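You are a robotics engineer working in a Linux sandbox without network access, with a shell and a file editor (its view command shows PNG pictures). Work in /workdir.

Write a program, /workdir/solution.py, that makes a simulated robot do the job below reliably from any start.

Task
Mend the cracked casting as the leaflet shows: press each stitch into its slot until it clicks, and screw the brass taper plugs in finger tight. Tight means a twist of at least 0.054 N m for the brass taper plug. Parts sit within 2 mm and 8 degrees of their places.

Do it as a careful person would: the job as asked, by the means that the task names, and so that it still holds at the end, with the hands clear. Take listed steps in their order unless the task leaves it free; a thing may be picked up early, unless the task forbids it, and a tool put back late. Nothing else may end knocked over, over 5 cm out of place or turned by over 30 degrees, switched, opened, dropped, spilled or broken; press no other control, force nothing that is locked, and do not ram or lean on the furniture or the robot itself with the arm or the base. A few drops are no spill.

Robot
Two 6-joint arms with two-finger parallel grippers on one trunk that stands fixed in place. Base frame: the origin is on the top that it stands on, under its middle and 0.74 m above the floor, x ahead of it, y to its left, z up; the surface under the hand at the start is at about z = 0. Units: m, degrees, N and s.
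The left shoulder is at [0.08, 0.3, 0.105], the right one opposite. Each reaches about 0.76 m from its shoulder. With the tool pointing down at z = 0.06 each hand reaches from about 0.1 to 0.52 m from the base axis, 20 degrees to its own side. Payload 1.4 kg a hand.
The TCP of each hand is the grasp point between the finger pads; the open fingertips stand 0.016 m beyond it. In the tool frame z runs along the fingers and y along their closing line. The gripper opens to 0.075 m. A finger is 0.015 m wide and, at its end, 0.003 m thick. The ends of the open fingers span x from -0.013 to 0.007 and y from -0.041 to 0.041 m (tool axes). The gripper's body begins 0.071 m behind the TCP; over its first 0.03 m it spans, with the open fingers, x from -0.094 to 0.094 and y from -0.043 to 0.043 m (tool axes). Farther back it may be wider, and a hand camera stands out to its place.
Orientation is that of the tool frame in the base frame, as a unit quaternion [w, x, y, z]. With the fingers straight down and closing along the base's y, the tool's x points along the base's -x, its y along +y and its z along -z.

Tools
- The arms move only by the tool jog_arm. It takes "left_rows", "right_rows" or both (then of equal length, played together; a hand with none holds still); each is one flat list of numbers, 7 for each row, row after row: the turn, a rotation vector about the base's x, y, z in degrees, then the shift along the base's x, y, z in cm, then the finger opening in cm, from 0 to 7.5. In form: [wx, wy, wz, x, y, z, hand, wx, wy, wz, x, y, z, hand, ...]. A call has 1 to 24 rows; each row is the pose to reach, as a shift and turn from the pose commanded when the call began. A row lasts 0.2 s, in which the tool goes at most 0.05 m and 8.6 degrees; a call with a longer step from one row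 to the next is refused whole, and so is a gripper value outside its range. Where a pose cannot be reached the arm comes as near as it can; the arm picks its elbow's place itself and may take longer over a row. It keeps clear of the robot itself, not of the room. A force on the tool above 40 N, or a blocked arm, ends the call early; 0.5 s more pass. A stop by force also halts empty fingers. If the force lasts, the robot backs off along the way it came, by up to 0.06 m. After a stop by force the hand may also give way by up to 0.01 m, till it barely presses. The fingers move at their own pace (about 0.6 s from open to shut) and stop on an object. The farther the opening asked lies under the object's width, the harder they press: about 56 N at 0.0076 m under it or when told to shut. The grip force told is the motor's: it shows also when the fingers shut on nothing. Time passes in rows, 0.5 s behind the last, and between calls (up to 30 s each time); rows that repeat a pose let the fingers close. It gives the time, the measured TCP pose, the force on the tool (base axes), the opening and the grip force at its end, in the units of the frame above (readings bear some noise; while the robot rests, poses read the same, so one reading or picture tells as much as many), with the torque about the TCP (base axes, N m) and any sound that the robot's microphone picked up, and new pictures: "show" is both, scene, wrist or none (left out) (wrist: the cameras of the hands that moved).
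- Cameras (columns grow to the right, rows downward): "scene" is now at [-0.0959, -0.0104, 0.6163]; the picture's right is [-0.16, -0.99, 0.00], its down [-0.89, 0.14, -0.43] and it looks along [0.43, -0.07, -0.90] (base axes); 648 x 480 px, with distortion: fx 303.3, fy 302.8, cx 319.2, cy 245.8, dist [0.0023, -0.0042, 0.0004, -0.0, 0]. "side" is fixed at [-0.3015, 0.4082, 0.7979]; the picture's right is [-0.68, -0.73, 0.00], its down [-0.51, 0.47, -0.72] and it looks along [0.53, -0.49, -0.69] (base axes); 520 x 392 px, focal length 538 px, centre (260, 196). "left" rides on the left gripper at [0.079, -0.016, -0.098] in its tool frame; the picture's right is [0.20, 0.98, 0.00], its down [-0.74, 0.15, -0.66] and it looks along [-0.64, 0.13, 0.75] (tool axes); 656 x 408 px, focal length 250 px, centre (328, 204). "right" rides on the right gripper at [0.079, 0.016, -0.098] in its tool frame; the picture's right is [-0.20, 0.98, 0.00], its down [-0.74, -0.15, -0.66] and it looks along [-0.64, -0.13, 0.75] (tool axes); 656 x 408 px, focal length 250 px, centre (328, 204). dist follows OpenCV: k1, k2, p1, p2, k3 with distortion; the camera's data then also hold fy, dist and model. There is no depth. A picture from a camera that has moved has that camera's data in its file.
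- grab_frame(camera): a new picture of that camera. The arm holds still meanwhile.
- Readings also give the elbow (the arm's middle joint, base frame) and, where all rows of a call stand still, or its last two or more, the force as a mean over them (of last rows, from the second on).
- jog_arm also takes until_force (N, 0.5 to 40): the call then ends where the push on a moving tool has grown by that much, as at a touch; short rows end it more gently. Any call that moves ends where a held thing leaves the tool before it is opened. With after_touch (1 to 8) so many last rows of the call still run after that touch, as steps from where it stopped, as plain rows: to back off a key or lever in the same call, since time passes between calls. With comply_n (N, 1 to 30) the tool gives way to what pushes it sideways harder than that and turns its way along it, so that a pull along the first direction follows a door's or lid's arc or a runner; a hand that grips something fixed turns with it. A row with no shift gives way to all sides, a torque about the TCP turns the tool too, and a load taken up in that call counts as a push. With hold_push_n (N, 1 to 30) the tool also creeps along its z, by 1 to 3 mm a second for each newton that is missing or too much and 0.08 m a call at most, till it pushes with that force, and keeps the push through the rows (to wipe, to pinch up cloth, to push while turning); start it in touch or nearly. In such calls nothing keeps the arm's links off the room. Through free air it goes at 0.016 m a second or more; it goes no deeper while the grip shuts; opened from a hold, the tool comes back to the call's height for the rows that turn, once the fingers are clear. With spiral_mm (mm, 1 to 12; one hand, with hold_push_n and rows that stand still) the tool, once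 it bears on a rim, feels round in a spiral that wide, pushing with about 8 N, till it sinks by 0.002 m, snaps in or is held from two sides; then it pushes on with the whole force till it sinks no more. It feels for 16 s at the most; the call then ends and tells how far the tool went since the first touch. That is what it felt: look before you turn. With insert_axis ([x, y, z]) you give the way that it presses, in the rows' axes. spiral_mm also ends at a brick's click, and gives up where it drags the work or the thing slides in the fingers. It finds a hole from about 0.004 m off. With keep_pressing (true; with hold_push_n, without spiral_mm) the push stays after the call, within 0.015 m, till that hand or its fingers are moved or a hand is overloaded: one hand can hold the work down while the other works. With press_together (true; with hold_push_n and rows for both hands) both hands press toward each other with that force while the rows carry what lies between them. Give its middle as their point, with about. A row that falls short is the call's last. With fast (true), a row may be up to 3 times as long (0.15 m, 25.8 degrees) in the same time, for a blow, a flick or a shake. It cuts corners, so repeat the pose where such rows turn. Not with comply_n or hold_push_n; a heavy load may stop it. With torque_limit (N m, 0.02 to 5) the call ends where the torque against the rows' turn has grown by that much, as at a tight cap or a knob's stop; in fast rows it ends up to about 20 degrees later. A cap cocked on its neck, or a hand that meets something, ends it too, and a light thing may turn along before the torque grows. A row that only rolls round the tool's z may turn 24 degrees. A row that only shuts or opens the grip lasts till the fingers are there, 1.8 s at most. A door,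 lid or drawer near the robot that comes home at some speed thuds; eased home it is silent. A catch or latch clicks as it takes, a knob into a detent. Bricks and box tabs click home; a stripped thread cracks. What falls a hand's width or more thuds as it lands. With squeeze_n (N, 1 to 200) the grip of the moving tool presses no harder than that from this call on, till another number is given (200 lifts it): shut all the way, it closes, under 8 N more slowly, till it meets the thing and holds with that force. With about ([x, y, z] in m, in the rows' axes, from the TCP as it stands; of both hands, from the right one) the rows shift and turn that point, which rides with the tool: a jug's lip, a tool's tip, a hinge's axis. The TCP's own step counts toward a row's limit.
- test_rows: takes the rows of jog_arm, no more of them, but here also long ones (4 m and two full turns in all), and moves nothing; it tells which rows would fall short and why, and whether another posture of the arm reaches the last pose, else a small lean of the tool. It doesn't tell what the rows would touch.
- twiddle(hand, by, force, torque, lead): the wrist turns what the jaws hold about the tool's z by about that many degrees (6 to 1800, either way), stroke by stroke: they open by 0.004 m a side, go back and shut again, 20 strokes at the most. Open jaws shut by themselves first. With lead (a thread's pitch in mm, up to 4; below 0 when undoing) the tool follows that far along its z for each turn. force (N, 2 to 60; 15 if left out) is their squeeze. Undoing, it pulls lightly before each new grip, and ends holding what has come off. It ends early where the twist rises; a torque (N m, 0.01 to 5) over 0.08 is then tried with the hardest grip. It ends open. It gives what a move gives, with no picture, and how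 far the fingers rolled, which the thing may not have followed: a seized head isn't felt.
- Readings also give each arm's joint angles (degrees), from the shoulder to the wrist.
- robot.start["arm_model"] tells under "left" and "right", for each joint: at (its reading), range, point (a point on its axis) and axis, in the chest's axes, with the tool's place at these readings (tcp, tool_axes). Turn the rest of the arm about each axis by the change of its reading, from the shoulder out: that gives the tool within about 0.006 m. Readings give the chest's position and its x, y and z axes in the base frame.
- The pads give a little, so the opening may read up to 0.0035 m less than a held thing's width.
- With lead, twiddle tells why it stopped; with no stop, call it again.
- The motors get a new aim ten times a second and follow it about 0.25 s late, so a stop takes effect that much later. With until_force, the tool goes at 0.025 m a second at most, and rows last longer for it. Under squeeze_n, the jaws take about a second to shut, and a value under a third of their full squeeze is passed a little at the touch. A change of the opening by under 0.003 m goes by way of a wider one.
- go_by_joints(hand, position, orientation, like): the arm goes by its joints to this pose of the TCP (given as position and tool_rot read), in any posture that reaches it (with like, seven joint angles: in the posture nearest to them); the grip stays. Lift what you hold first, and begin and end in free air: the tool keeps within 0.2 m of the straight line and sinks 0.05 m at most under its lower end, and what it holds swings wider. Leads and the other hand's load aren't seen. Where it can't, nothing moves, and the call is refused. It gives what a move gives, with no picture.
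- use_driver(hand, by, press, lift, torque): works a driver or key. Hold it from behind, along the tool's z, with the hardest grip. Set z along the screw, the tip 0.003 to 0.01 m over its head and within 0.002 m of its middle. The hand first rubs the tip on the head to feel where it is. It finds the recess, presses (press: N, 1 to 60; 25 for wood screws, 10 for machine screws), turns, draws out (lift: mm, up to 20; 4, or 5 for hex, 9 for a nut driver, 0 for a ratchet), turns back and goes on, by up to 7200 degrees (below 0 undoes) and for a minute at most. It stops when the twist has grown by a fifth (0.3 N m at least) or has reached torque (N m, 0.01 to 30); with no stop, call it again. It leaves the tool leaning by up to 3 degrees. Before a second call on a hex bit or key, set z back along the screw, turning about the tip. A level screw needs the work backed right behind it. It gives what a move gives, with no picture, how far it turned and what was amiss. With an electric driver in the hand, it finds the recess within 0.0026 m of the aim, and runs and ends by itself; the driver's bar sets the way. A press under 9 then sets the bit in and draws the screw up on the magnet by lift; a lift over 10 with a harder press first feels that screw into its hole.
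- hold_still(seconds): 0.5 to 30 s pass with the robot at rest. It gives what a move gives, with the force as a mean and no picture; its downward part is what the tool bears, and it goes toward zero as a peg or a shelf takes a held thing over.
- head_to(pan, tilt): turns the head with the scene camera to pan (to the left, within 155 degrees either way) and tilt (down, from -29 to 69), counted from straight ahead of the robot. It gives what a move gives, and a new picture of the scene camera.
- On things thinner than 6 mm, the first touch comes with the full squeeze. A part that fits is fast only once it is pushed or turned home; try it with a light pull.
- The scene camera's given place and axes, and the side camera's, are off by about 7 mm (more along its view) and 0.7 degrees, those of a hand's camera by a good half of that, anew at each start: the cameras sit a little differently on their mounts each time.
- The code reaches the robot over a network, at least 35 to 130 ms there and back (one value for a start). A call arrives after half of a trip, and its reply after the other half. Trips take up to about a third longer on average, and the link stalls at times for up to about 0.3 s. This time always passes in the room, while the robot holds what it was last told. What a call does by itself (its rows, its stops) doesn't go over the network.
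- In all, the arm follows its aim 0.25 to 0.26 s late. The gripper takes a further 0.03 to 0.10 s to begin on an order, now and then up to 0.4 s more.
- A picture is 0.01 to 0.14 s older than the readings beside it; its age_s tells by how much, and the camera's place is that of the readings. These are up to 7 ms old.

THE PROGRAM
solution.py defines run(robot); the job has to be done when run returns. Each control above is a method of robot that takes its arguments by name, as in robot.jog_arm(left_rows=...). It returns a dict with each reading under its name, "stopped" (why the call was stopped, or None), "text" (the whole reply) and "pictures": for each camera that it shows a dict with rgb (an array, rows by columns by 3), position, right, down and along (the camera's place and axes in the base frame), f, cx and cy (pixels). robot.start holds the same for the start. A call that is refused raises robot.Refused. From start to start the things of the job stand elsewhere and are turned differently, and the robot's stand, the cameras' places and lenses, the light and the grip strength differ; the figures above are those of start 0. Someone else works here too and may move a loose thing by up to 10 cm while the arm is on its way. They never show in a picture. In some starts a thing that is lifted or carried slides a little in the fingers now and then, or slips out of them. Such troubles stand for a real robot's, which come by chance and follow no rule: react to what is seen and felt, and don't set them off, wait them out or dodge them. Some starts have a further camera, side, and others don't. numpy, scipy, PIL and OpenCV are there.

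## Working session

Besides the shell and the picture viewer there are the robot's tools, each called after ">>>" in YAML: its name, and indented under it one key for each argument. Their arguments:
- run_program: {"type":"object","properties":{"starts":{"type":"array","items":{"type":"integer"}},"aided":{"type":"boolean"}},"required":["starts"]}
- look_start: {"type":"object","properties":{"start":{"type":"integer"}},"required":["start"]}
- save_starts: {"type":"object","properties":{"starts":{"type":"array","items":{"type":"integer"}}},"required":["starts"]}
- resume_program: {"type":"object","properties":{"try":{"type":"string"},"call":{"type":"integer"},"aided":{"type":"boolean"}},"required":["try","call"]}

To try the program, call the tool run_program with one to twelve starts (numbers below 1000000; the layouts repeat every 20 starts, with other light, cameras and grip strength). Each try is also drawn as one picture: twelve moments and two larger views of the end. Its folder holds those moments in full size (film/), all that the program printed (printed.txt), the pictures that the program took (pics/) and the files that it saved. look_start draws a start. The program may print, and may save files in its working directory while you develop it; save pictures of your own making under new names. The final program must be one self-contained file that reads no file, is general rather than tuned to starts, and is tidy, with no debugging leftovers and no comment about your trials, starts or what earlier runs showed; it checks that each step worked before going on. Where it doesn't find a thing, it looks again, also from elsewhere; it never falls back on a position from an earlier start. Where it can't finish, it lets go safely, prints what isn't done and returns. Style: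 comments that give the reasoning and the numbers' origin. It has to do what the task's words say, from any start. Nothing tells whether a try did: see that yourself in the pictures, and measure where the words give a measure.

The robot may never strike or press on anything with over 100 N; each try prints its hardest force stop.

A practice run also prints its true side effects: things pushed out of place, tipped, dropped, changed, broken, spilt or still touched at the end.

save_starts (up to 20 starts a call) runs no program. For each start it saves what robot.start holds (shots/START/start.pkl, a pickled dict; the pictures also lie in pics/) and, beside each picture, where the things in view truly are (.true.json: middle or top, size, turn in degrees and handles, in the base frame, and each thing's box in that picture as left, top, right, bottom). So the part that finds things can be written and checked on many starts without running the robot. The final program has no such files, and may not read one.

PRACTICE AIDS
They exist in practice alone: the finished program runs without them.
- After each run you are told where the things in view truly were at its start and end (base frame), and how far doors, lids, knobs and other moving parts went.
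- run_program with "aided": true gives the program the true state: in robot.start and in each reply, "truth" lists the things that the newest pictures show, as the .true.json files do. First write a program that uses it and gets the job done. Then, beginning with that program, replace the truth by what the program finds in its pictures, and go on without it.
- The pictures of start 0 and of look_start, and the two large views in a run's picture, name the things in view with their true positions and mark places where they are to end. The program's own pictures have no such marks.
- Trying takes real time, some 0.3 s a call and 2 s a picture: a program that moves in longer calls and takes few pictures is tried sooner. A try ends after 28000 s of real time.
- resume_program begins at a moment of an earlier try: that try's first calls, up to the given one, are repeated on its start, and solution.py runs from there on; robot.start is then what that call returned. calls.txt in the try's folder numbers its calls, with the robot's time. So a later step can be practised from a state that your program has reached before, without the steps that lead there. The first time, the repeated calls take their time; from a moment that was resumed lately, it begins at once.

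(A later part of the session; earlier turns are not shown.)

View /workdir/v/s0.png

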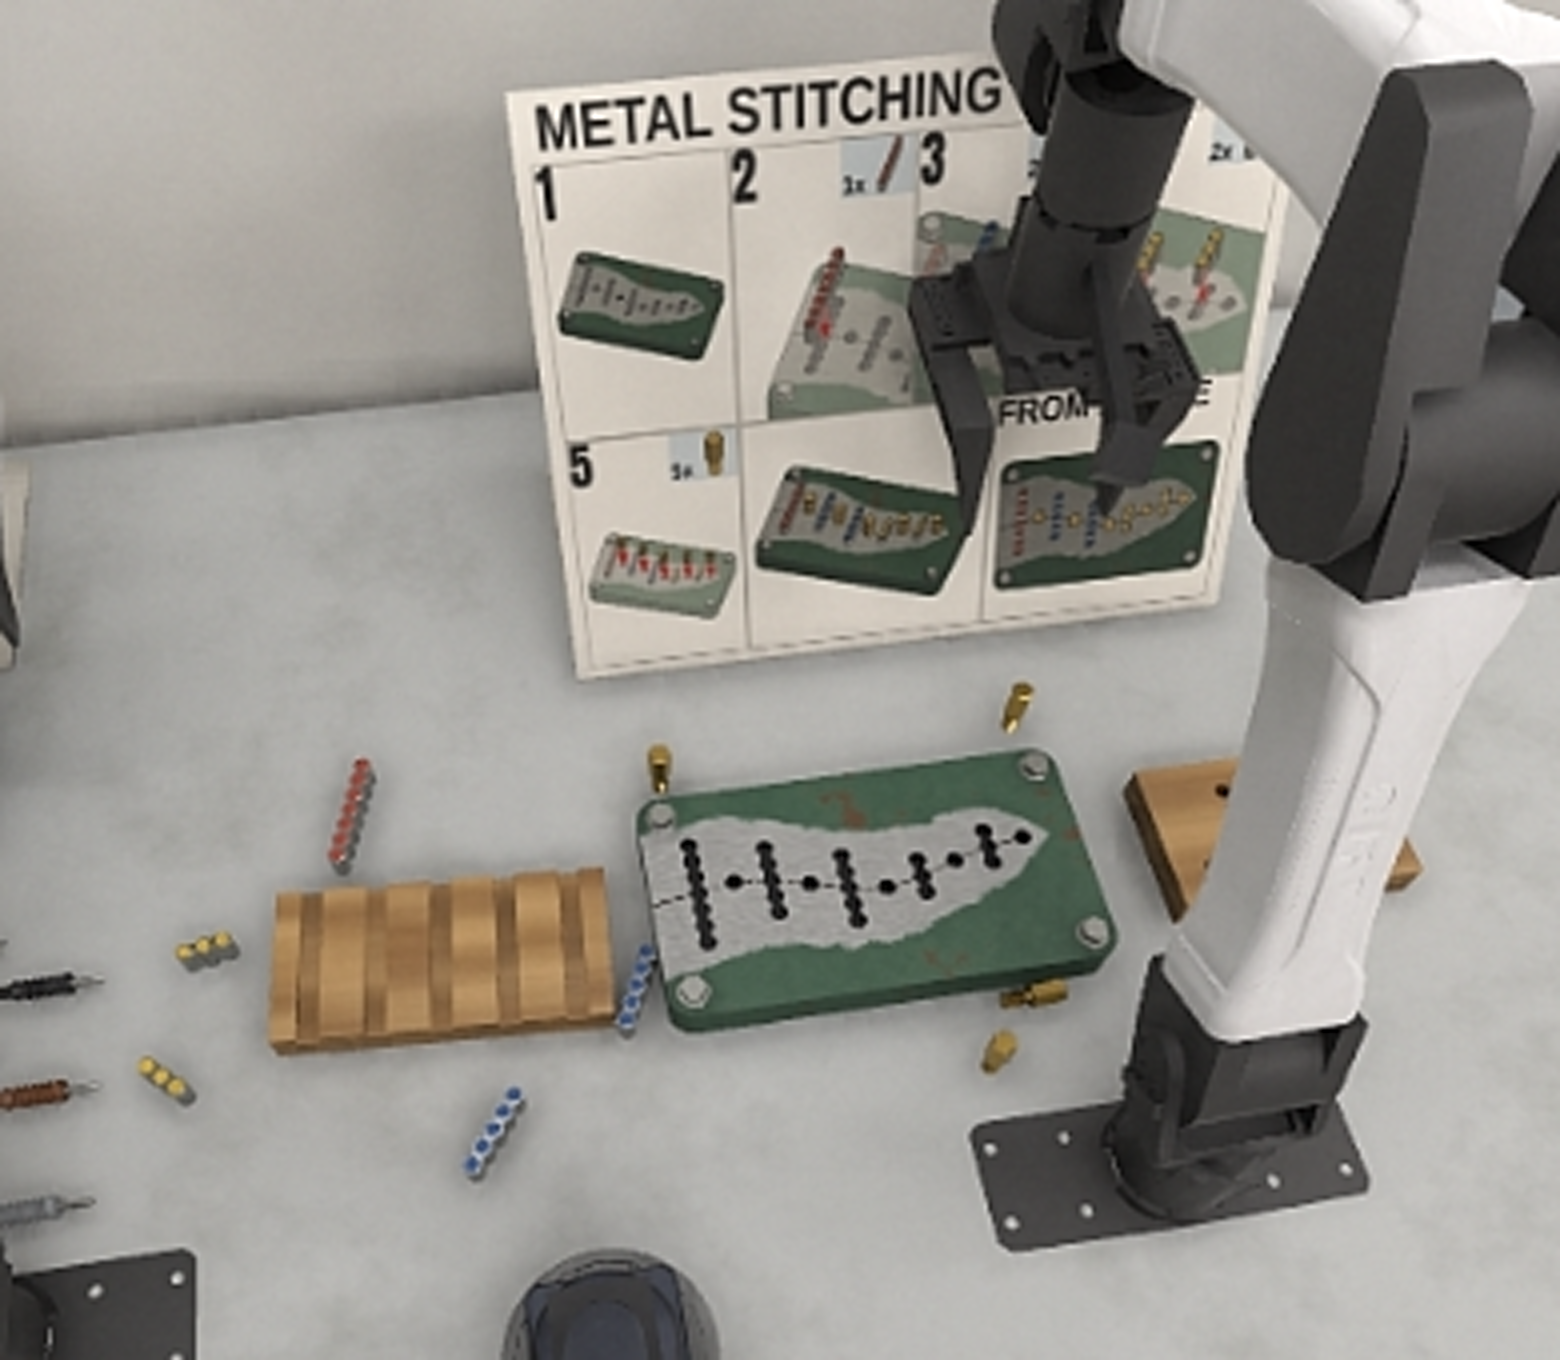

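View /workdir/v/m0.png

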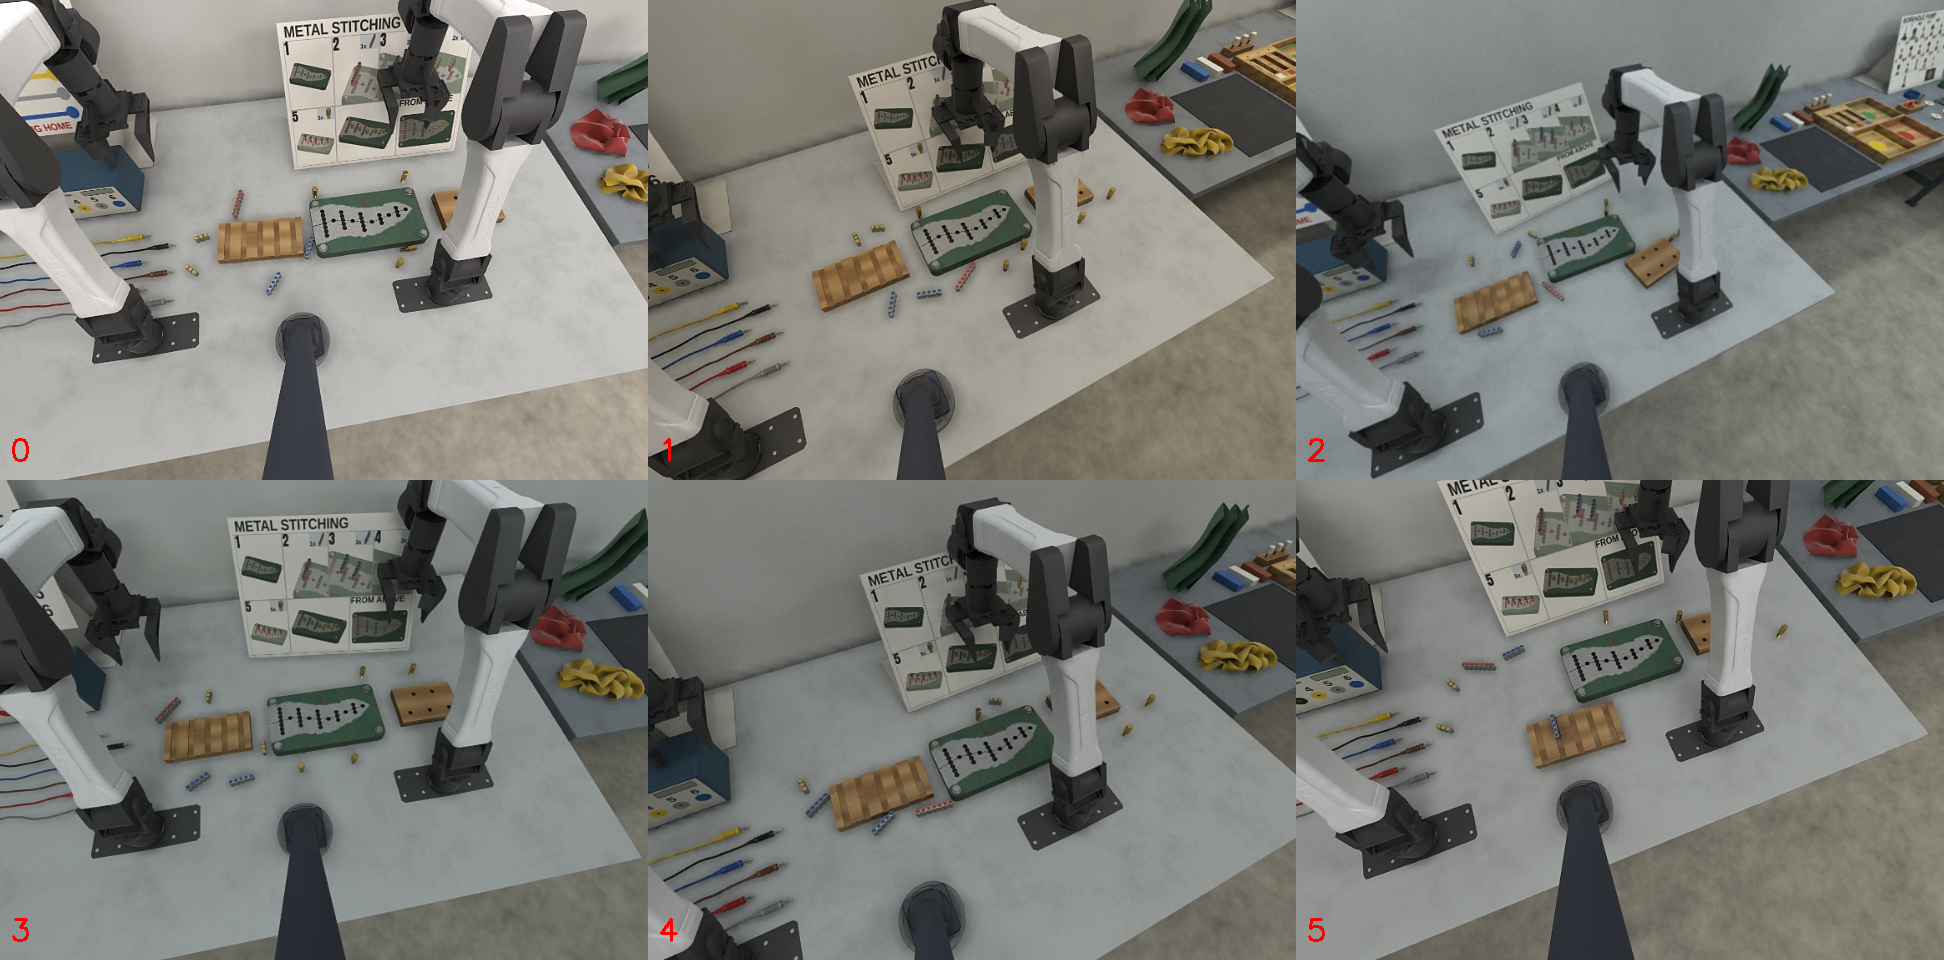

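View /workdir/v/m6.png

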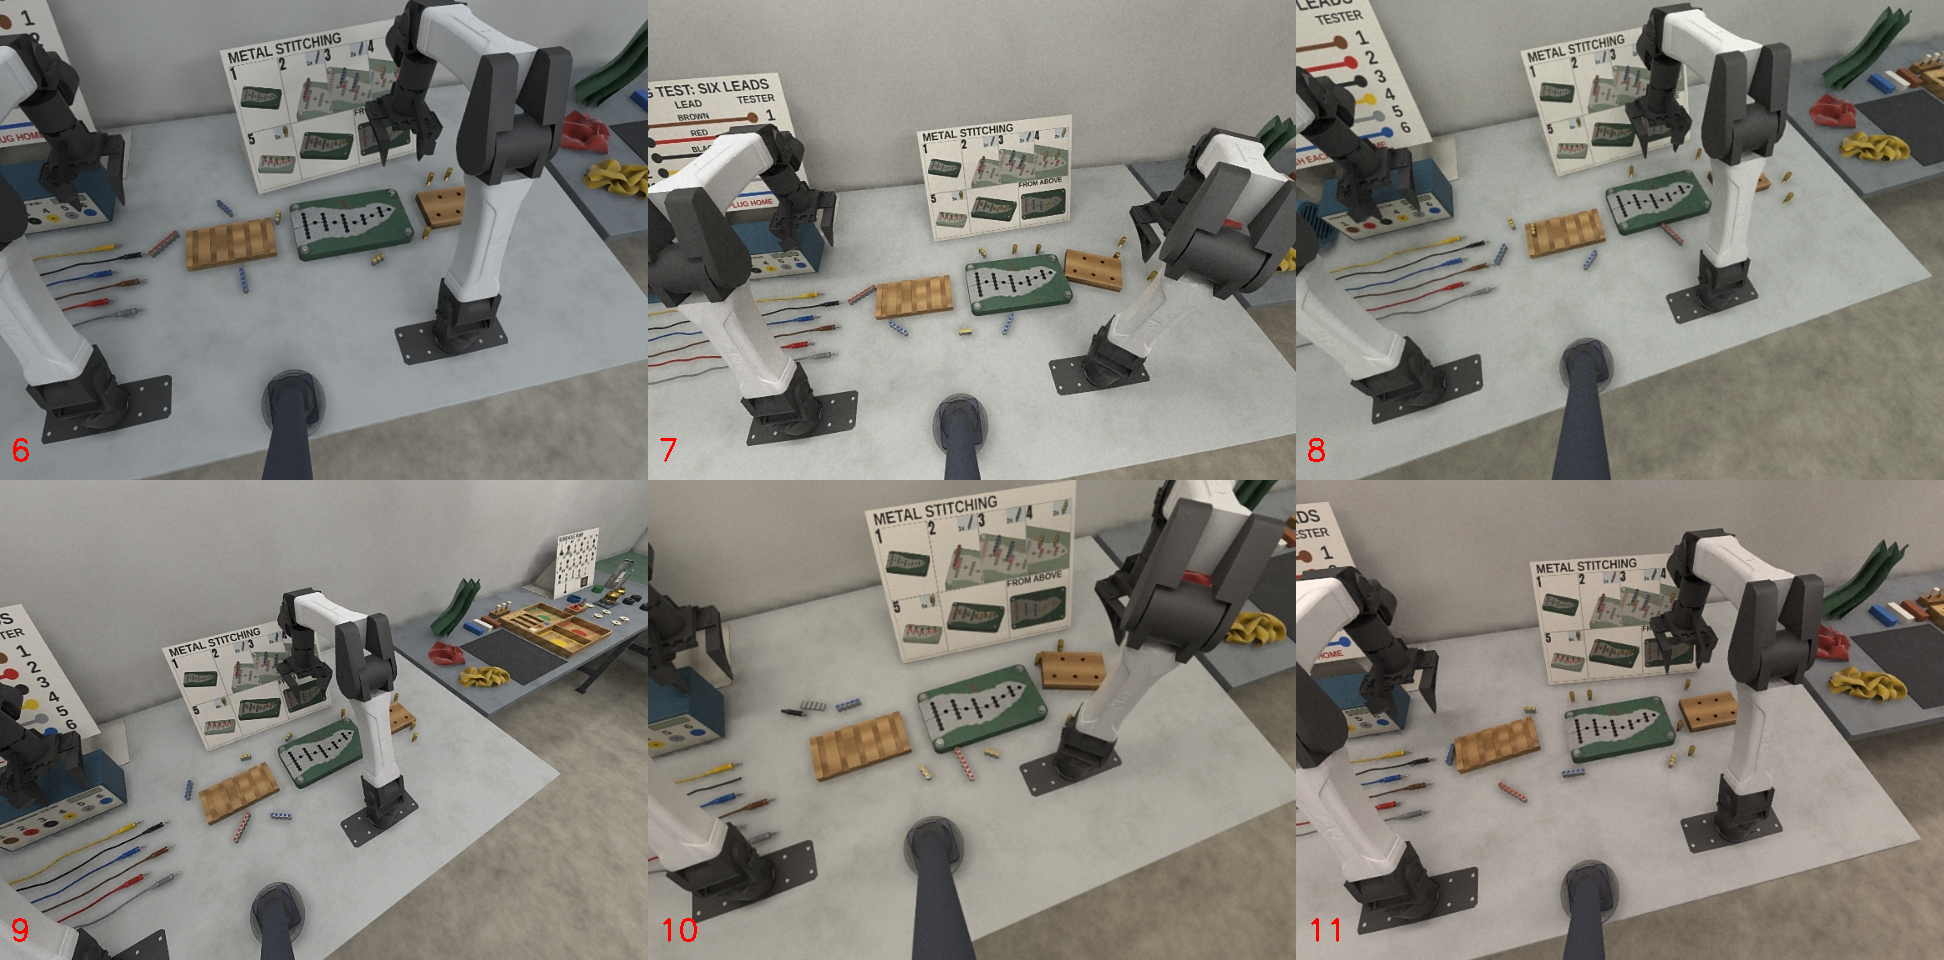

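View /workdir/v/m12.png

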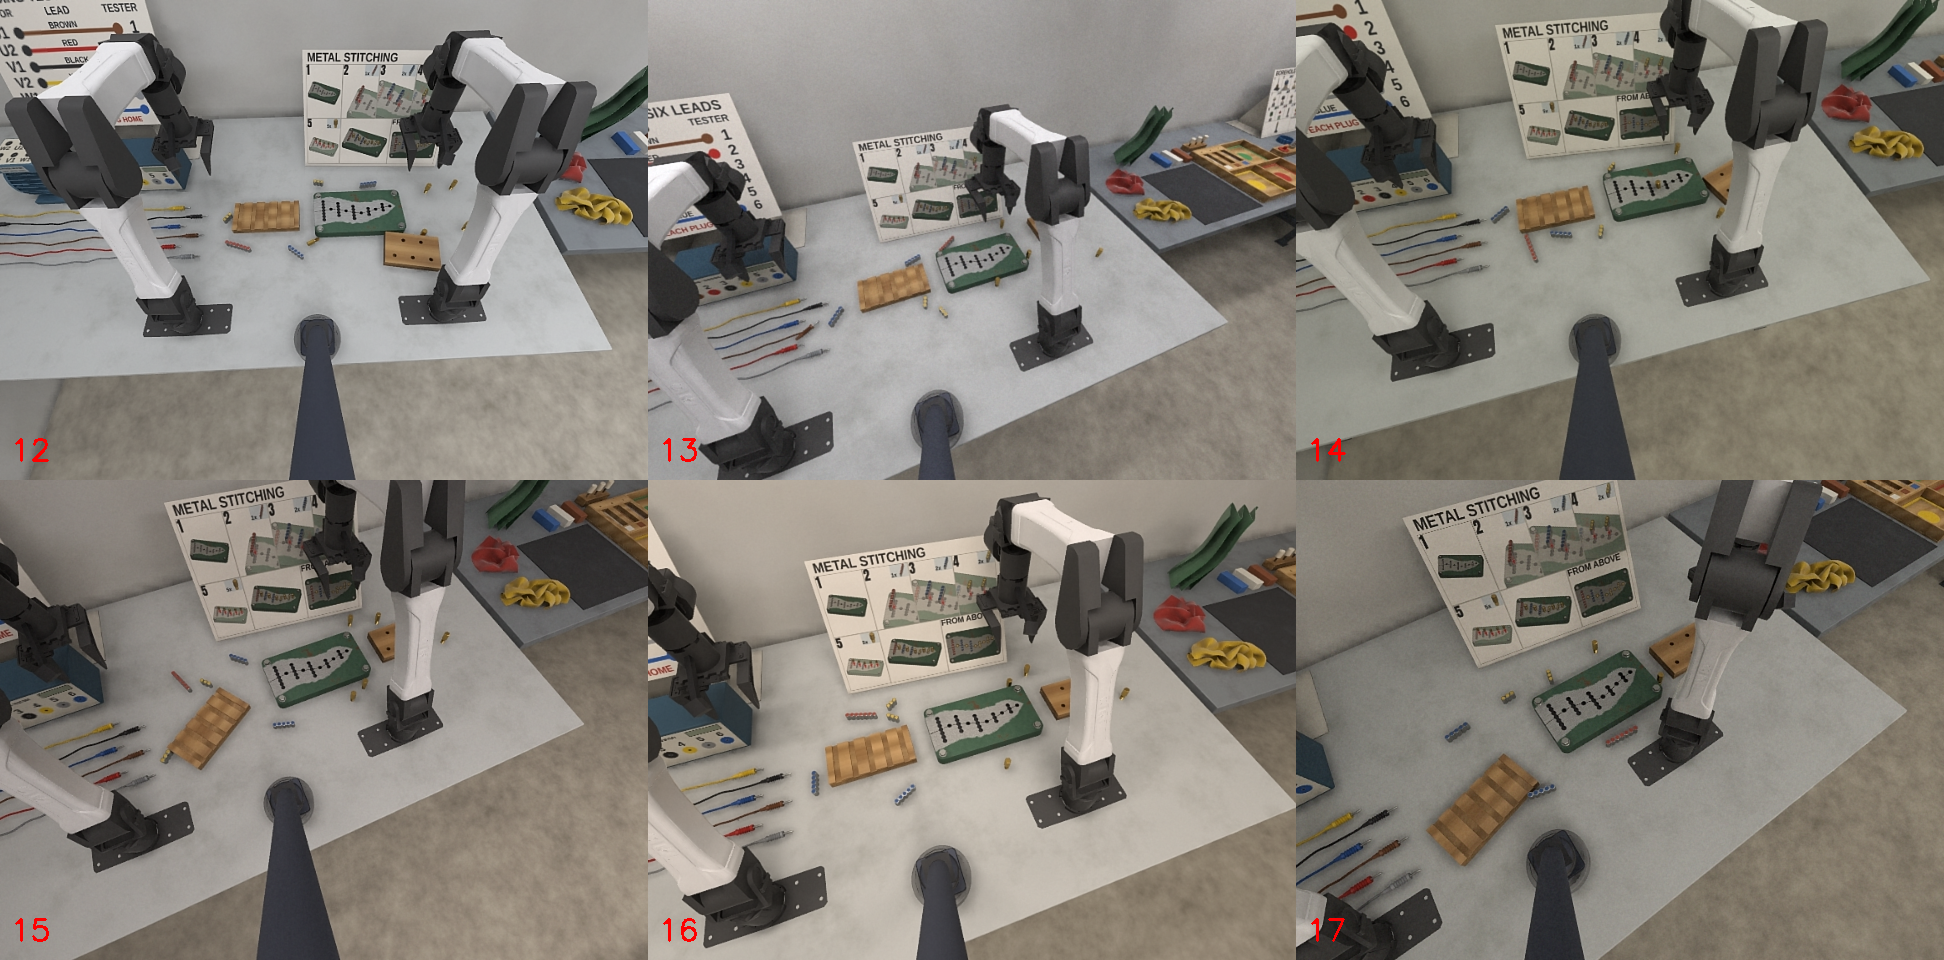

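```bash
cd /workdir; python3 -c "
import json,glob
for i in range(20):
    T={}
    for f in glob.glob(f'shots/{i}/pics/*.true.json'):
        for t in json.load(open(f))['things']:
            T[(t['name'],tuple(t['centre']))]=t
    print('---',i, end=' ')
    for k in sorted(T):
        t=T[k]
        n=t['name']
        if n in('yellow plug','black plug','blue plug','red plug','brown plug','grey plug'): continue
        ab={'brass taper plug':'P','long stitch':'L','medium stitch':'M','short stitch':'S'}.get(n,n)
        c=t['centre']
        print(f\"{ab}({c[0]*1000:.0f},{c[1]*1000:.0f},{c[2]*1000:.0f},y{t['yaw']:.0f}\"+(f\",T{t['tilt']}\" if t['tilt'] else '')+')',end=' ')
    print()
"
```

```text
--- 0 P(125,-222,18,y-97) P(161,-255,6,y3,T90) P(327,-477,18,y16) P(334,-74,18,y-69) P(345,-296,18,y179) drilled block(240,-420,11,y-90) leaflet(514,-246,133,y-91) L(337,109,9,y74) M(127,45,9,y54) M(197,-40,9,y-113) S(184,214,9,y-42) S(259,193,9,y-168) winding tester(410,455,55,y-90) 
--- 1 P(170,-252,18,y-122) P(199,-314,18,y-104) P(204,-472,18,y-175) P(233,-581,18,y-159) P(383,-139,18,y-117) leaflet(523,-308,133,y-87) L(189,-167,9,y-147) M(186,-83,9,y-17) M(197,-7,9,y62) S(382,14,9,y92) S(391,-38,9,y160) winding tester(460,405,55,y-90) 
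--- 2 P(242,-415,18,y-92) P(268,-366,6,y-151,T90) P(271,-393,18,y151) P(424,-227,18,y32) P(464,-244,18,y-133) drilled block(216,-282,11,y-77) L(246,-4,9,y118) M(205,157,9,y171) M(414,53,9,y54) S(425,172,9,y82) S(446,-1,9,y124) 
--- 3 P(124,-336,18,y40) P(129,-123,18,y42) P(129,-11,18,y56) P(337,-319,18,y-68) P(350,-195,18,y178) drilled block(240,-320,11,y-90) grooved block(240,180,10,y-90) leaflet(529,-140,133,y-96) L(326,274,9,y-130) M(127,114,9,y8) M(139,202,9,y31) S(192,64,9,y-86) S(349,181,9,y80) 
--- 4 P(160,-509,18,y-47) P(205,-611,18,y-64) P(242,-470,29,y-56) P(335,-237,18,y-174) P(341,-508,18,y-158) drilled block(266,-471,11,y-92) leaflet(523,-302,133,y-87) L(173,-68,9,y-7) M(185,28,9,y25) M(272,132,9,y-149) S(324,151,9,y103) S(360,-293,9,y-30) winding tester(410,405,55,y-90) 
--- 5 P(226,-554,18,y126) P(349,-349,18,y-112) P(411,-187,18,y-48) drilled block(290,-420,11,y-90) leaflet(558,-154,133,y-86) L(387,125,9,y158) M(176,6,25,y-93) M(396,43,9,y-168) S(260,220,9,y-36) S(358,189,9,y123) winding tester(460,455,55,y-90) 
--- 6 P(225,-484,18,y-42) P(276,-331,18,y23) P(331,-516,18,y-103) P(425,-398,18,y114) P(430,-446,18,y49) drilled block(340,-420,11,y-90) L(368,219,9,y-139) M(247,62,9,y95) M(440,88,9,y124) S(239,-214,9,y21) S(390,-27,9,y73) 
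--- 7 P(256,-526,18,y-21) P(327,-462,18,y-138) P(375,-505,18,y-72) P(384,-264,18,y28) P(393,-200,18,y12) drilled block(302,-388,11,y-114) L(315,210,9,y-148) M(186,-134,9,y-125) M(212,119,9,y-39) S(182,-33,9,y179) S(403,-112,9,y-66) winding tester(460,455,55,y-90) 
--- 8 P(240,-607,18,y65) P(294,-421,18,y-84) P(304,-645,18,y179) P(455,-247,18,y126) P(459,-455,18,y177) L(234,-277,9,y-69) M(226,-66,9,y-138) M(305,132,9,y59) S(338,45,25,y-93) S(386,96,9,y-80) winding tester(510,355,55,y-90) 
--- 9 P(192,-533,18,y-99) P(229,-560,18,y108) P(354,-600,18,y169) P(359,-445,18,y-111) P(383,-401,18,y7) leaflet(549,-194,133,y-93) L(199,5,9,y-137) M(177,-85,9,y146) M(361,93,9,y-112) S(384,-70,9,y-11) S(391,-210,9,y28) winding tester(460,355,55,y-90) 
--- 10 P(144,-335,18,y-139) P(173,-430,6,y87,T90) P(223,-560,18,y13) P(310,-344,18,y-50) P(336,-419,6,y55,T90) drilled block(259,-409,11,y-112) L(131,-101,9,y97) M(342,85,9,y2) M(370,157,5,y-54,T90) S(134,-160,9,y-39) S(140,-24,9,y-73) winding tester(410,455,55,y-90) 
--- 11 P(235,-276,18,y-50) P(308,-274,18,y-31) P(432,-340,18,y50) P(453,-78,18,y-179) P(458,-33,18,y104) drilled block(340,-370,11,y-90) grooved block(359,160,10,y-82) L(227,130,9,y138) M(244,-4,9,y-4) M(354,265,9,y-101) S(225,-228,9,y58) S(446,79,9,y-16) 
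--- 12 P(256,1,6,y17,T90) P(258,-296,18,y25) P(278,-421,18,y94) P(415,-347,18,y91) P(425,-428,18,y63) grooved block(340,130,10,y-90) L(248,202,9,y159) M(223,48,9,y-41) M(446,-174,9,y-174) S(341,241,9,y54) S(460,-22,9,y-13) 
--- 13 P(244,-576,18,y38) P(252,-241,18,y88) P(310,-370,18,y-141) P(388,-592,18,y-137) P(455,-350,18,y56) L(438,-152,9,y-144) M(303,183,9,y53) M(413,-38,9,y18) S(221,-76,9,y-70) S(264,-39,9,y73) winding tester(510,405,55,y-90) 
--- 14 P(223,-360,18,y-44) P(255,-444,6,y67,T90) P(285,-509,18,y95) P(331,-235,31,y15,T12) P(452,-330,18,y17) L(244,102,9,y101) M(264,28,9,y162) M(357,166,9,y-143) S(248,-66,9,y-112) S(436,-138,9,y-134) winding tester(510,405,55,y-90) 
--- 15 P(176,-229,18,y-113) P(196,-270,18,y157) P(241,-531,18,y114) P(371,-398,18,y157) P(394,-325,18,y18) leaflet(554,-186,133,y-97) L(388,146,9,y-67) M(175,-50,9,y-17) M(397,-6,9,y-45) S(205,219,9,y45) S(359,90,9,y-47) winding tester(460,455,55,y-90) 
--- 16 P(168,-191,18,y107) P(251,-532,18,y57) P(367,-514,18,y-68) P(371,-280,18,y114) P(400,-341,18,y87) drilled block(290,-420,11,y-90) L(402,85,9,y163) M(175,29,9,y28) M(261,202,9,y-94) S(372,15,9,y-38) S(413,10,9,y38) winding tester(460,455,55,y-90) 
--- 17 P(152,-379,18,y147) P(160,-485,18,y-118) P(202,-366,18,y-155) P(358,-298,18,y-56) drilled block(240,-470,11,y-90) L(138,-221,9,y176) M(127,-33,9,y167) M(334,49,9,y-171) S(349,-173,9,y-103) S(352,-73,9,y5) winding tester(410,405,55,y-90) wiring chart(584,480,198,y-90) 
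--- 18 P(192,-229,18,y94) P(208,-490,18,y81) P(221,-431,18,y46) P(354,-404,18,y115) P(400,-464,18,y113) drilled block(290,-420,11,y-90) L(348,224,9,y-165) M(206,39,9,y138) M(369,14,9,y-57) S(224,123,15,y-113,T90) S(296,204,9,y146) winding tester(460,455,55,y-90) 
--- 19 P(130,-499,18,y119) P(174,-620,18,y111) P(354,-417,18,y150) P(362,-496,18,y-121) leaflet(529,-218,133,y-90) L(125,-60,9,y-131) M(254,110,9,y-120) M(320,82,9,y-121) S(119,-124,9,y132) S(154,40,9,y158) winding tester(410,355,55,y-90) wiring chart(584,430,198,y-90) 
```

```bash
cd /workdir; cat > solution.py <<'EOF'
import numpy as np, pickle, os, time
from scipy.spatial.transform import Rotation as Rot
LOG=[]
def quatR(q): return Rot.from_quat([q[1],q[2],q[3],q[0]]).as_matrix()
def down(yaw):
    return Rot.from_euler('z',yaw,degrees=True).as_matrix()@np.diag([-1.,1,-1])
class A:
    def __init__(s,robot,h):
        s.r=robot;s.h=h;s.last=robot.start
        s.p=np.array(s.last[h+'_position']);s.R=quatR(s.last[h+'_tool_rot']);s.g=7.5
    def go(s,p,R,g=None,show='none',n=None,hold=0,**kw):
        if g is not None: s.g=g
        d=np.array(p)-s.p; w=Rot.from_matrix(R@s.R.T).as_rotvec(degrees=True)
        n=n or int(max(1,np.ceil(np.linalg.norm(d)/0.03),np.ceil(np.linalg.norm(w)/8)))
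        rows=[]
        for i in list(range(1,n+1))+[n]*hold: rows+=list(w*i/n)+list(d*100*i/n)+[s.g]
        t=time.time()
        r=s.r.jog_arm(**{s.h+'_rows':[float(x) for x in rows]},show=show,**kw)
        s.p=np.array(p,float);s.R=R;s.last=r
        LOG.append((s.h,s.p,s.R,r))
        e=(np.array(r[s.h+'_position'])-s.p)*1000
        print(np.round(s.p*1000,1),'err',np.round(e,1),np.round(Rot.from_matrix(quatR(r[s.h+'_tool_rot'])@R.T).as_rotvec(degrees=True),2),r[s.h+'_joint angles'],r[s.h+'_force'],r['time_s'],r['stopped'],round(time.time()-t,2))
        return r
def run(robot):
    print(os.getcwd(),os.listdir('.'),[a for a in dir(robot) if a[0]!='_'])
    a=A(robot,'right')
    r=a.go([0.36,-0.25,0.2],down(0),show='both'); print(r['text']); print([k for k in r])
    a.go([0.27,-0.18,0.15],down(0),show='wrist')
    a.go([0.27,-0.18,0.09],down(0),show='wrist')
    a.go([0.27,-0.12,0.06],down(0),show='wrist')
    a.go([0.27,-0.12,0.06],down(0),g=4,show='wrist',hold=3)
    a.go([0.27,-0.12,0.06],down(0),g=1.2,show='wrist',hold=3)
    a.go([0.27,-0.12,0.06],down(0),g=0,show='wrist',hold=3)
    a.go([0.27,-0.24,0.06],down(0),g=7.5,show='wrist')
    for ax in range(3):
        for k in [1,2,3,4,6,8,10,9,8,7,6,4,2,0]:
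            p=np.array([0.27,-0.24,0.06]);p[ax]+=k*0.001
            a.go(p,down(0))
    a.go([0.27,-0.18,0.09],down(45),show='wrist')
    a.go([0.27,-0.18,0.09],down(90),show='wrist')
    a.go([0.27,-0.18,0.09],down(0))
    a.go([0.27,-0.18,0.09],down(-60),show='wrist')
    a.go([0.27,-0.22,0.22],down(0))
    a.go([0.33,-0.24,0.22],Rot.from_euler('y',-25,degrees=True).as_matrix()@down(0),show='wrist')
    a.go([0.35,-0.14,0.22],Rot.from_euler('y',-25,degrees=True).as_matrix()@down(0),show='wrist')
    a.go([0.35,-0.34,0.22],Rot.from_euler('y',-25,degrees=True).as_matrix()@down(0),show='wrist')
    r=robot.head_to(pan=-10,tilt=55);print(r['text'])
    r=robot.test_rows(right_rows=[0,0,0,0,70,-10,7.5]);print(r['text'],list(r))
    r=robot.grab_frame(camera='right');print(r['text'],list(r))
    pickle.dump(LOG,open('log.pkl','wb'))
EOF
```

```text
(no output)
```

>>> run_program:
  starts: [0]
  aided: true

```text
start 0: the program ran to its end; ended at 65 s after 61 calls; force stops 1, the hardest at 50 N; side effects: none; picture: runs/002_start0/film.png
truly, at the start (base frame, m): long stitch middle [0.337, 0.109, 0.009], turned 74.0 degrees; brass taper plug middle [0.334, -0.074, 0.018], turned -69.0 degrees; medium stitch middle [0.127, 0.045, 0.009], turned 54.0 degrees; brass taper plug middle [0.345, -0.296, 0.018], turned 179.0 degrees; medium stitch middle [0.197, -0.04, 0.009], turned -113.0 degrees; brass taper plug middle [0.327, -0.477, 0.018], turned 16.0 degrees; short stitch middle [0.259, 0.193, 0.009], turned -168.0 degrees; brass taper plug middle [0.161, -0.255, 0.006], turned 3.0 degrees; short stitch middle [0.184, 0.214, 0.009], turned -42.0 degrees; brass taper plug middle [0.125, -0.222, 0.018], turned -97.0 degrees; leaflet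 middle [0.514, -0.246, 0.133], turned -91.0 degrees; yellow plug middle [0.285, 0.337, 0.006], turned 179.0 degrees; winding tester middle [0.41, 0.455, 0.055], turned -90.0 degrees; black plug middle [0.253, 0.281, 0.006], turned 179.0 degrees; blue plug middle [0.221, 0.337, 0.006], turned 179.0 degrees; drilled block middle [0.24, -0.42, 0.011], turned -90.0 degrees
truly, at the end (base frame, m): long stitch middle [0.337, 0.109, 0.009], turned 74.0 degrees; brass taper plug middle [0.334, -0.074, 0.018], turned -69.0 degrees; medium stitch middle [0.127, 0.045, 0.009], turned 54.0 degrees; brass taper plug middle [0.345, -0.296, 0.018], turned 179.0 degrees; medium stitch middle [0.197, -0.04, 0.009], turned -113.0 degrees; brass taper plug middle [0.327, -0.477, 0.018], turned 16.0 degrees; short stitch middle [0.259, 0.193, 0.009], turned -168.0 degrees; brass taper plug middle [0.161, -0.255, 0.006], turned 3.0 degrees; short stitch middle [0.184, 0.214, 0.009], turned -42.0 degrees; brass taper plug middle [0.125, -0.222, 0.018], turned -97.0 degrees; yellow plug middle [0.285, 0.337, 0.006], turned 179.0 degrees; winding tester middle [0.41, 0.455, 0.055], turned -90.0 degrees; black plug middle [0.253, 0.281, 0.006], turned 179.0 degrees; drilled block middle [0.24, -0.42, 0.011], turned -90.0 degrees; blue plug middle [0.221, 0.337, 0.006], turned 179.0 degrees; leaflet middle [0.514, -0.246, 0.133], turned -91.0 degrees
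 0.5] [1.4, -0.1, 2.0] 45.6 None 0.73
[ 270. -240.   62.] err [ 11.3 -58.2 -13.1] [-3.9   1.15  2.75] [3.2, 2.6, 0.0, 119.9, 58.8, 93.9, 0.5] [0.2, 0.9, 2.3] 46.5 None 0.73
[ 270. -240.   60.] err [ 10.8 -58.6 -13.4] [-3.9   1.26  2.75] [3.2, 2.7, 0.0, 120.4, 58.3, 93.9, 0.5] [-0.6, -0.7, 1.5] 47.3 None 1.3
[ 270. -180.   90.] err [ 11.7 -56.4 -17.3] [-3.08 -2.14  1.67] [23.1, 0.1, 0.0, 116.7, 62.4, 93.7, -23.5] [1.0, -0.7, -1.7] 49.1 None 2.3
[ 270. -180.   90.] err [  9.8 -60.7 -14.8] [-1.62 -3.73  1.22] [27.4, -7.8, 0.0, 123.6, 61.5, 93.1, -63.9] [2.2, 0.9, 0.6] 51.0 None 2.22
[ 270. -180.   90.] err [ 12.6 -59.6 -15.7] [-3.9   0.69  4.81] [15.7, 3.1, 0.0, 113.3, 65.2, 93.7, 11.0] [-2.1, 0.5, -0.6] 54.0 None 2.3
[ 270. -180.   90.] err [ 12.1 -60.1 -15.5] [-1.26  3.78  4.76] [6.2, -0.3, 0.0, 116.8, 67.4, 91.0, 61.4] [4.0, 0.7, 0.6] 56.2 None 3.6
[ 270. -220.  220.] err [ 12.  -47.2 -50.1] [ -3.45   1.15 -12.87] [6.8, 1.1, 0.0, 93.5, 87.4, 93.0, 19.7] [-1.7, -1.1, -2.3] 58.3 None 1.57
[ 330. -240.  220.] err [  8.8 -48.7 -50.3] [  2.14   2.82 -12.82] [2.5, -8.5, 0.0, 102.5, 64.3, 94.2, 15.0] [2.6, 0.2, 2.4] 59.8 None 1.96
[ 350. -140.  220.] err [ 14.  -48.3 -48.4] [  2.1    1.22 -11.05] [21.8, 0.7, 0.0, 93.6, 64.6, 101.0, 31.2] [-3.3, -1.4, -2.1] 61.2 None 2.07
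[ 350. -340.  220.] err [  9.2 -50.  -51.8] [  1.41   1.99 -13.8 ] [-17.6, -2.1, 0.0, 97.2, 62.1, 87.5, -3.1] [-2.9, 0.9, -1.7] 63.3 None 2.59
time_s: 64.5
left_position: [0.3996, 0.2965, 0.1305]
left_tool_rot: [0.004, -0.004, 1.0, -0.004]
left_force: [-0.1, 0.0, -1.4]
left_moment: [-0.01, -0.02, -0.03]
left_finger_gap: 0.075
left_gripper_force: 0.1
left_joint angles: [0.2, 24.8, 0.0, 72.9, 81.8, 89.5, 0.7]
left_elbow: [0.191, 0.299, 0.3449]
right_position: [0.3599, -0.3898, 0.1687]
right_tool_rot: [0.199, 0.112, 0.973, -0.011]
right_force: [-3.3, 2.3, -3.1]
right_moment: [-0.01, 0.02, -0.06]
right_finger_gap: 0.075
right_gripper_force: 0.1
right_joint angles: [-17.7, -2.0, 0.0, 97.1, 62.1, 87.0, -4.0]
right_elbow: [0.0699, -0.3031, 0.3689]
chest position: [-0.0, 0.0, 0.105]
chest axes: [[1.0, 0.0, 0.0], [0.0, 1.0, 0.0], [0.0, 0.0, 1.0]]
head pan, tilt: [-10.0, 54.9]
stops so far: 1, the hardest at 50 N
right hand would fall short: row 1 (row 1: joint 4 at its end (1 is at the shoulder); short by 0.207 m and 0.0 degrees; no clear posture reaches the last pose from here) ['stopped', 'text', 'right hand would fall short', 'truth', 'pictures']
taken ['stopped', 'text', 'taken', 'truth', 'pictures']
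```

```bash
cd /workdir; ls -R runs | head -70; head -c 7000 runs/002_start0/printed.txt; head -5 runs/002_start0/calls.txt
```

```text
runs:
002_start0

runs/002_start0:
calls.txt
film
film.png
log.pkl
pics
printed.txt
solution.py

runs/002_start0/film:
00_0s.png
01_1s.png
02_7s.png
03_19s.png
04_25s.png
05_31s.png
06_36s.png
07_41s.png
08_46s.png
09_60s.png
10_65s.png
11_65s.png

runs/002_start0/pics:
000_left.json
000_left.png
000_right.json
000_right.png
000_scene.json
000_scene.png
000_side.json
000_side.png
001_right.json
001_right.png
001_scene.json
001_scene.png
002_right.json
002_right.png
003_right.json
003_right.png
004_right.json
004_right.png
005_right.json
005_right.png
007_right.json
007_right.png
008_right.json
008_right.png
009_right.json
009_right.png
059_right.json
059_right.png
060_right.json
060_right.png
063_right.json
063_right.png
065_right.json
065_right.png
067_right.json
067_right.png
068_right.json
068_right.png
069_scene.json
069_scene.png
071_right.json
071_right.png
/workdir/runs/002_start0 ['.link', 'solution.py', 'printed.txt', 'pics'] ['Refused', 'start']
[ 360. -250.  200.] err [ 19.4 -24.4 -39.4] [ 0.46 -0.34  0.  ] [3.8, 21.3, 0.0, 71.0, 87.4, 89.6, 3.8] [-0.8, -0.6, -1.6] 1.2 None 2.88
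time_s: 1.2
left_position: [0.3995, 0.2964, 0.1305]
left_tool_rot: [0.004, -0.004, 1.0, -0.004]
left_force: [-0.2, -0.7, -0.3]
left_moment: [-0.02, 0.0, 0.02]
left_finger_gap: 0.075
left_gripper_force: 0.0
left_joint angles: [0.2, 24.8, 0.0, 72.9, 81.8, 89.5, 0.7]
left_elbow: [0.191, 0.299, 0.3449]
right_position: [0.3794, -0.2744, 0.1606]
right_tool_rot: [0.003, 0.0, 1.0, 0.004]
right_force: [-0.8, -0.6, -1.6]
right_moment: [0.0, -0.04, 0.05]
right_finger_gap: 0.075
right_gripper_force: 0.0
right_joint angles: [3.8, 21.3, 0.0, 71.0, 87.4, 89.6, 3.8]
right_elbow: [0.1761, -0.292, 0.3512]
right hand out of reach, approached as far as the arm can: row 3 (row 3: joint 4 at its end (1 is at the shoulder); short by 0.024 m and 0.0 degrees)
right joints allow a turn about the tool's z of: [120.0, -130.0]
chest position: [-0.0, 0.0, 0.105]
chest axes: [[1.0, 0.0, 0.0], [0.0, 1.0, 0.0], [0.0, 0.0, 1.0]]
head pan, tilt: [-9.2, 64.4]
['stopped', 'text', 'time_s', 'left_position', 'left_tool_rot', 'left_force', 'left_moment', 'left_finger_gap', 'left_gripper_force', 'left_joint angles', 'left_elbow', 'right_position', 'right_tool_rot', 'right_force', 'right_moment', 'right_finger_gap', 'right_gripper_force', 'right_joint angles', 'right_elbow', 'right hand out of reach, approached as far as the arm can', "right joints allow a turn about the tool's z of", 'chest position', 'chest axes', 'head pan, tilt', 'truth', 'pictures']
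[ 270. -180.  150.] err [ 14.2 -23.5 -38. ] [0.34 0.69 0.57] [19.6, 3.4, 0.0, 104.1, 73.0, 89.4, 18.9] [2.9, 0.9, 1.0] 2.9 None 2.41
[ 270. -180.   90.] err [ 10.3 -24.  -35.4] [ 0.23  1.03 -0.11] [19.6, 5.2, 0.0, 115.6, 60.1, 89.4, 19.7] [-0.8, 0.5, 0.2] 3.9 None 1.76
[ 270. -120.   60.] err [ 12.2 -60.3 -16.4] [-4.58  0.69  2.64] [26.8, 9.8, 0.0, 113.0, 59.8, 93.9, 24.2] [2.6, -2.8, 5.1] 5.8 stopped in row 3 (right hand): the force on the tool passed its limit at 50 N (the readings are from after the stop); the commanded pose is now the measured one 2.35
[ 270. -120.   60.] err [ 12.6 -59.1 -15.2] [-4.36  0.8   2.75] [26.8, 9.8, 0.0, 112.8, 60.0, 93.5, 24.1] [-2.6, -2.5, -0.8] 7.5 None 2.46
[ 270. -120.   60.] err [ 12.5 -59.3 -15.3] [-4.36  0.92  2.87] [26.8, 9.9, 0.0, 112.7, 60.0, 93.5, 24.0] [-2.8, -1.7, -1.1] 9.1 None 2.68
[ 270. -120.   60.] err [ 12.4 -58.8 -15.2] [-4.01  1.03  2.87] [26.7, 9.9, 0.0, 112.7, 60.0, 93.2, 23.9] [-1.4, 0.3, -0.5] 10.8 None 2.19
[ 270. -240.   60.] err [  9.7 -58.  -16.8] [-3.9   1.49  1.61] [3.1, 3.1, 0.0, 120.8, 57.9, 93.9, 1.7] [3.1, 0.5, 0.5] 12.2 None 1.87
[ 271. -240.   60.] err [  9.5 -59.6 -16.9] [-3.9   1.49  2.52] [3.0, 3.1, 0.0, 120.8, 57.7, 93.9, 0.5] [0.5, 0.7, -0.4] 13.0 None 0.7
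[ 272. -240.   60.] err [ 10.  -59.5 -16.1] [-3.9   1.26  2.52] [3.0, 3.1, 0.0, 120.6, 57.7, 93.9, 0.5] [-3.7, 0.8, -0.9] 13.8 None 1.3
[ 273. -240.   60.] err [ 10.1 -58.8 -16.2] [-3.9   1.26  2.64] [3.1, 3.4, 0.0, 120.3, 57.7, 93.9, 0.5] [-3.3, -0.5, -0.7] 14.7 None 0.83
[ 274. -240.   60.] err [ 10.8 -58.6 -15.2] [-3.9   1.03  2.75] [3.2, 3.5, 0.0, 120.0, 57.7, 93.9, 0.5] [-3.5, -0.8, -1.2] 15.5 None 0.85
[ 276. -240.   60.] err [ 11.2 -58.4 -15.5] [-3.9   1.15  2.64] [3.2, 4.0, 0.0, 119.5, 57.7, 93.9, 0.5] [-3.2, -0.7, -1.5] 16.3 None 0.78
[ 278. -240.   60.] err [ 10.7 -58.2 -15.7] [-3.9   1.03  2.64] [3.1, 4.3, 0.0, 119.1, 57.7, 93.9, 0.5] [-3.6, 0.7, -1.1] 17.2 None 0.81
[ 280. -240.   60.] err [ 10.5 -58.7 -15.9] [-3.9   1.15  2.52] [3.0, 4.7, 0.0, 118.7, 57.8, 93.9, 0.5] [-3.1, -0.7, -1.8] 18.0 None 0.82
[ 279. -240.   60.] err [ 11.5 -58.7 -15.8] [-3.9   1.15  2.52] [3.0, 4.7, 0.0, 118.7, 57.8, 93.9, 0.5] [-2.6, -0.3, -0.8] 18.8 None 0.8
[ 278. -240.   60.] err [ 12.5 -58.6 -15.6] [-3.9   1.03  2.64] [3.1, 4.7, 0.0, 118.7, 57.8, 93.9, 0.5] [-0.9, 0.0, -0.8] 19.7 None 1.34
[ 277. -240.   60.] err [ 12.9 -58.4 -15.9] [-3.9   1.15  2.64] [3.1, 4.6, 0.0, 118.9, 57.8, 93.9, 0.5] [3.4, 0.6, -0.2] 20.5 None 0.62
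[ 276. -240.   60.] err [ 13.7 -58.3 -15.5] [-3.9   1.03  2.64] [3.1, 4.5, 0.0, 118.9, 57.8, 93.9, 0.5] [3.6, 0.4, 0.0] 21.3 None 0.65
[ 274. -240.   60.] err [ 13.3 -58.2 -15.7] [-3.9   1.15  2.75] [3.2, 4.1, 0.0, 119.4, 57.7, 93.9, 0.5] [3.1, -0.4, -0.5] 22.2 None 0.62
[ 272. -240.   60.] err [ 12.  -58.3 -16.3] [-3.9   1.26  2.87] [3.3, 3.6, 0.0, 120.1, 57.7, 93.9, 0.5] [3.3, -1.0, 0.0] 23.0 None 0.63
[ 270. -240.   60.] err [ 12.5 -58.1 -15.7] [-3.9   1.15  2.87] [3.3, 3.1, 0.0, 120.5, 57.7, 93.9, 0.5] [3.4, -0.6, -0.6] 23.8 None 0.66
[ 270. -239.   60.] err [ 11.8 -58.7 -16.2] [-3.9   1.26  2.98] [3.4, 3.1, 0.0, 120.7, 57.7, 93.9, 0.5] [3.6, -0.9, 0.2] 24.6 None 0.63
[ 270. -238.   60.] err [ 11.7 -59.6 -16.2] [-3.9   1.26  2.98] [3.4, 3.0, 0.0, 120.7, 57.7, 93.9, 0.5] [2.4, -0.5, 0.6] 25.5 None 1.26
[ 270. -237.   60.] err [ 11.7 -59.1 -16.3] [-3.9   1.26  3.32] [3.8, 3.1, 0.0, 120.6, 57.7, 93.9, 0.5] [-0.4, -0.5, -1.3] 26.3 None 0.65
[ 270. -236.   60.] err [ 11.7 -58.9 -15.6] [-3.9   1.03  3.44] [4.1, 3.0, 0.0, 120.6, 57.7, 93.9, 0.7] [3.1, -0.6, -1.0] 27.1 None 0.76
[ 270. -234.   60.] err [ 11.4 -59.7 -15.8] [-3.9   1.15  3.32] [4.3, 3.0, 0.0, 120.7, 57.7, 93.9, 1.0] [2.4, -0.4, 0.9] 28.0 None 0.74
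[ 270. -232.   60.] err [ 11.5 -58.7 -15.7] [-3.9   1.15  3.44] [5.0, 3.0, 0.0, 120.6, 57.8, 93.9, 1.5] [-1.5, -1.2, -1.3] 28.8 None 0.68
[ 270. -230.   60.] err [ 12.  -59.8 -15.4] [-3.9   1.03  3.44] [5.1, 3.0, 0.0, 120.5, 57.8, 93.8, 1.8] [-2.9, -0.7, -1.0] 29.6 None 0.68
[ 270. -231.   60.] err [ 12.1 -58.7 -15.3] [-3.9   1.03  3.44] [5.1, 3.0, 0.0, 120.4, 57.8, 93.8, 1.8] [-1.9, -0.3, -2.3] 30.6 None 0.71
[ 270. -232.   60.] err [ 11.7 -58.6 -15.6] [-3.9   1.03  3.1 ] [4.9, 3.0, 0.0, 120.5, 57.8, 93.8, 1.8] [2.9, 0.3, 0.8] 31.4 None 1.28
[ 270. -233.   60.] err [ 11.6 -58.2 -15.5] [-3.9   1.15  3.1 ] [4.7, 3.0, 0.0, 120.5, 57.8, 93.8, 1.8] [-0.4, 0.7, 0.1] 32.3 None 0.64
[ 270. -234.   60.] err [ 11.7 -57.6 -15.5] [-3.9   1.15  2.98] [4.6, 3.0, 0.0, 120.5, 57.8, 93.8, 1.7] [0.3, 0.6, 0.1] 33.1 None 0.65
[ 270. -236.   60.] err [ 11.9 -58.1 -15.6] [-3.9   1.15  2.52] [4.1, 3.0, 0.0, 120.6, 57.7, 93.8, 1.6] [2.6, 0.3, -0.4] 33.9 None 0.66
[ 270. -238.   60.] err [ 11.9 -57.6 -15.8] [-3.9   1.15  2.52] [3.7, 3.0, 0.0, 120.6, 57.7, 93.8, 1.2] [2.1, 1.7, 0.5] 34.8 None 0.66
[ 270. -240.   60.] err [ 12.  -57.6 -15.6] [-3.9   1.15  2.52] [3.3, 3.0, 0.0, 120.6, 57.7, 93.9, 0.8] [1.6, 0.5, 0.8] 35.6 None 0.66
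[ 270. -240.   61.] err [ 12.  -57.9 -16.5] [-3.9   1.15  2.64] [3.3, 3.0, 0.0, 120.5, 57.8, 93.9, 0.7] [1.0, 1.2, -0.8] 36.4 None 1.3
[ 270. -240.   62.] err [ 11.7 -58.1 -17.1] [-3.9   1.26  2.64] [3.2, 2.9, 0.0, 120.5, 57.9, 93.9, 0.6] [0.7, 0.2, -2.2] 37.2 None 0.64
[ 270. -240.   63.] err [ 12.8 -57.9 -16.4] [-3.9   1.15  2.64] [3.3, 2.9, 0.0, 120.1, 58.3, 93.9, 0.6] [0.1, 1.2, -2.0] 31 1.2 s jog_arm
2 2.9 s jog_arm
3 3.9 s jog_arm
4 5.8 s jog_arm
5 7.5 s jog_arm
```

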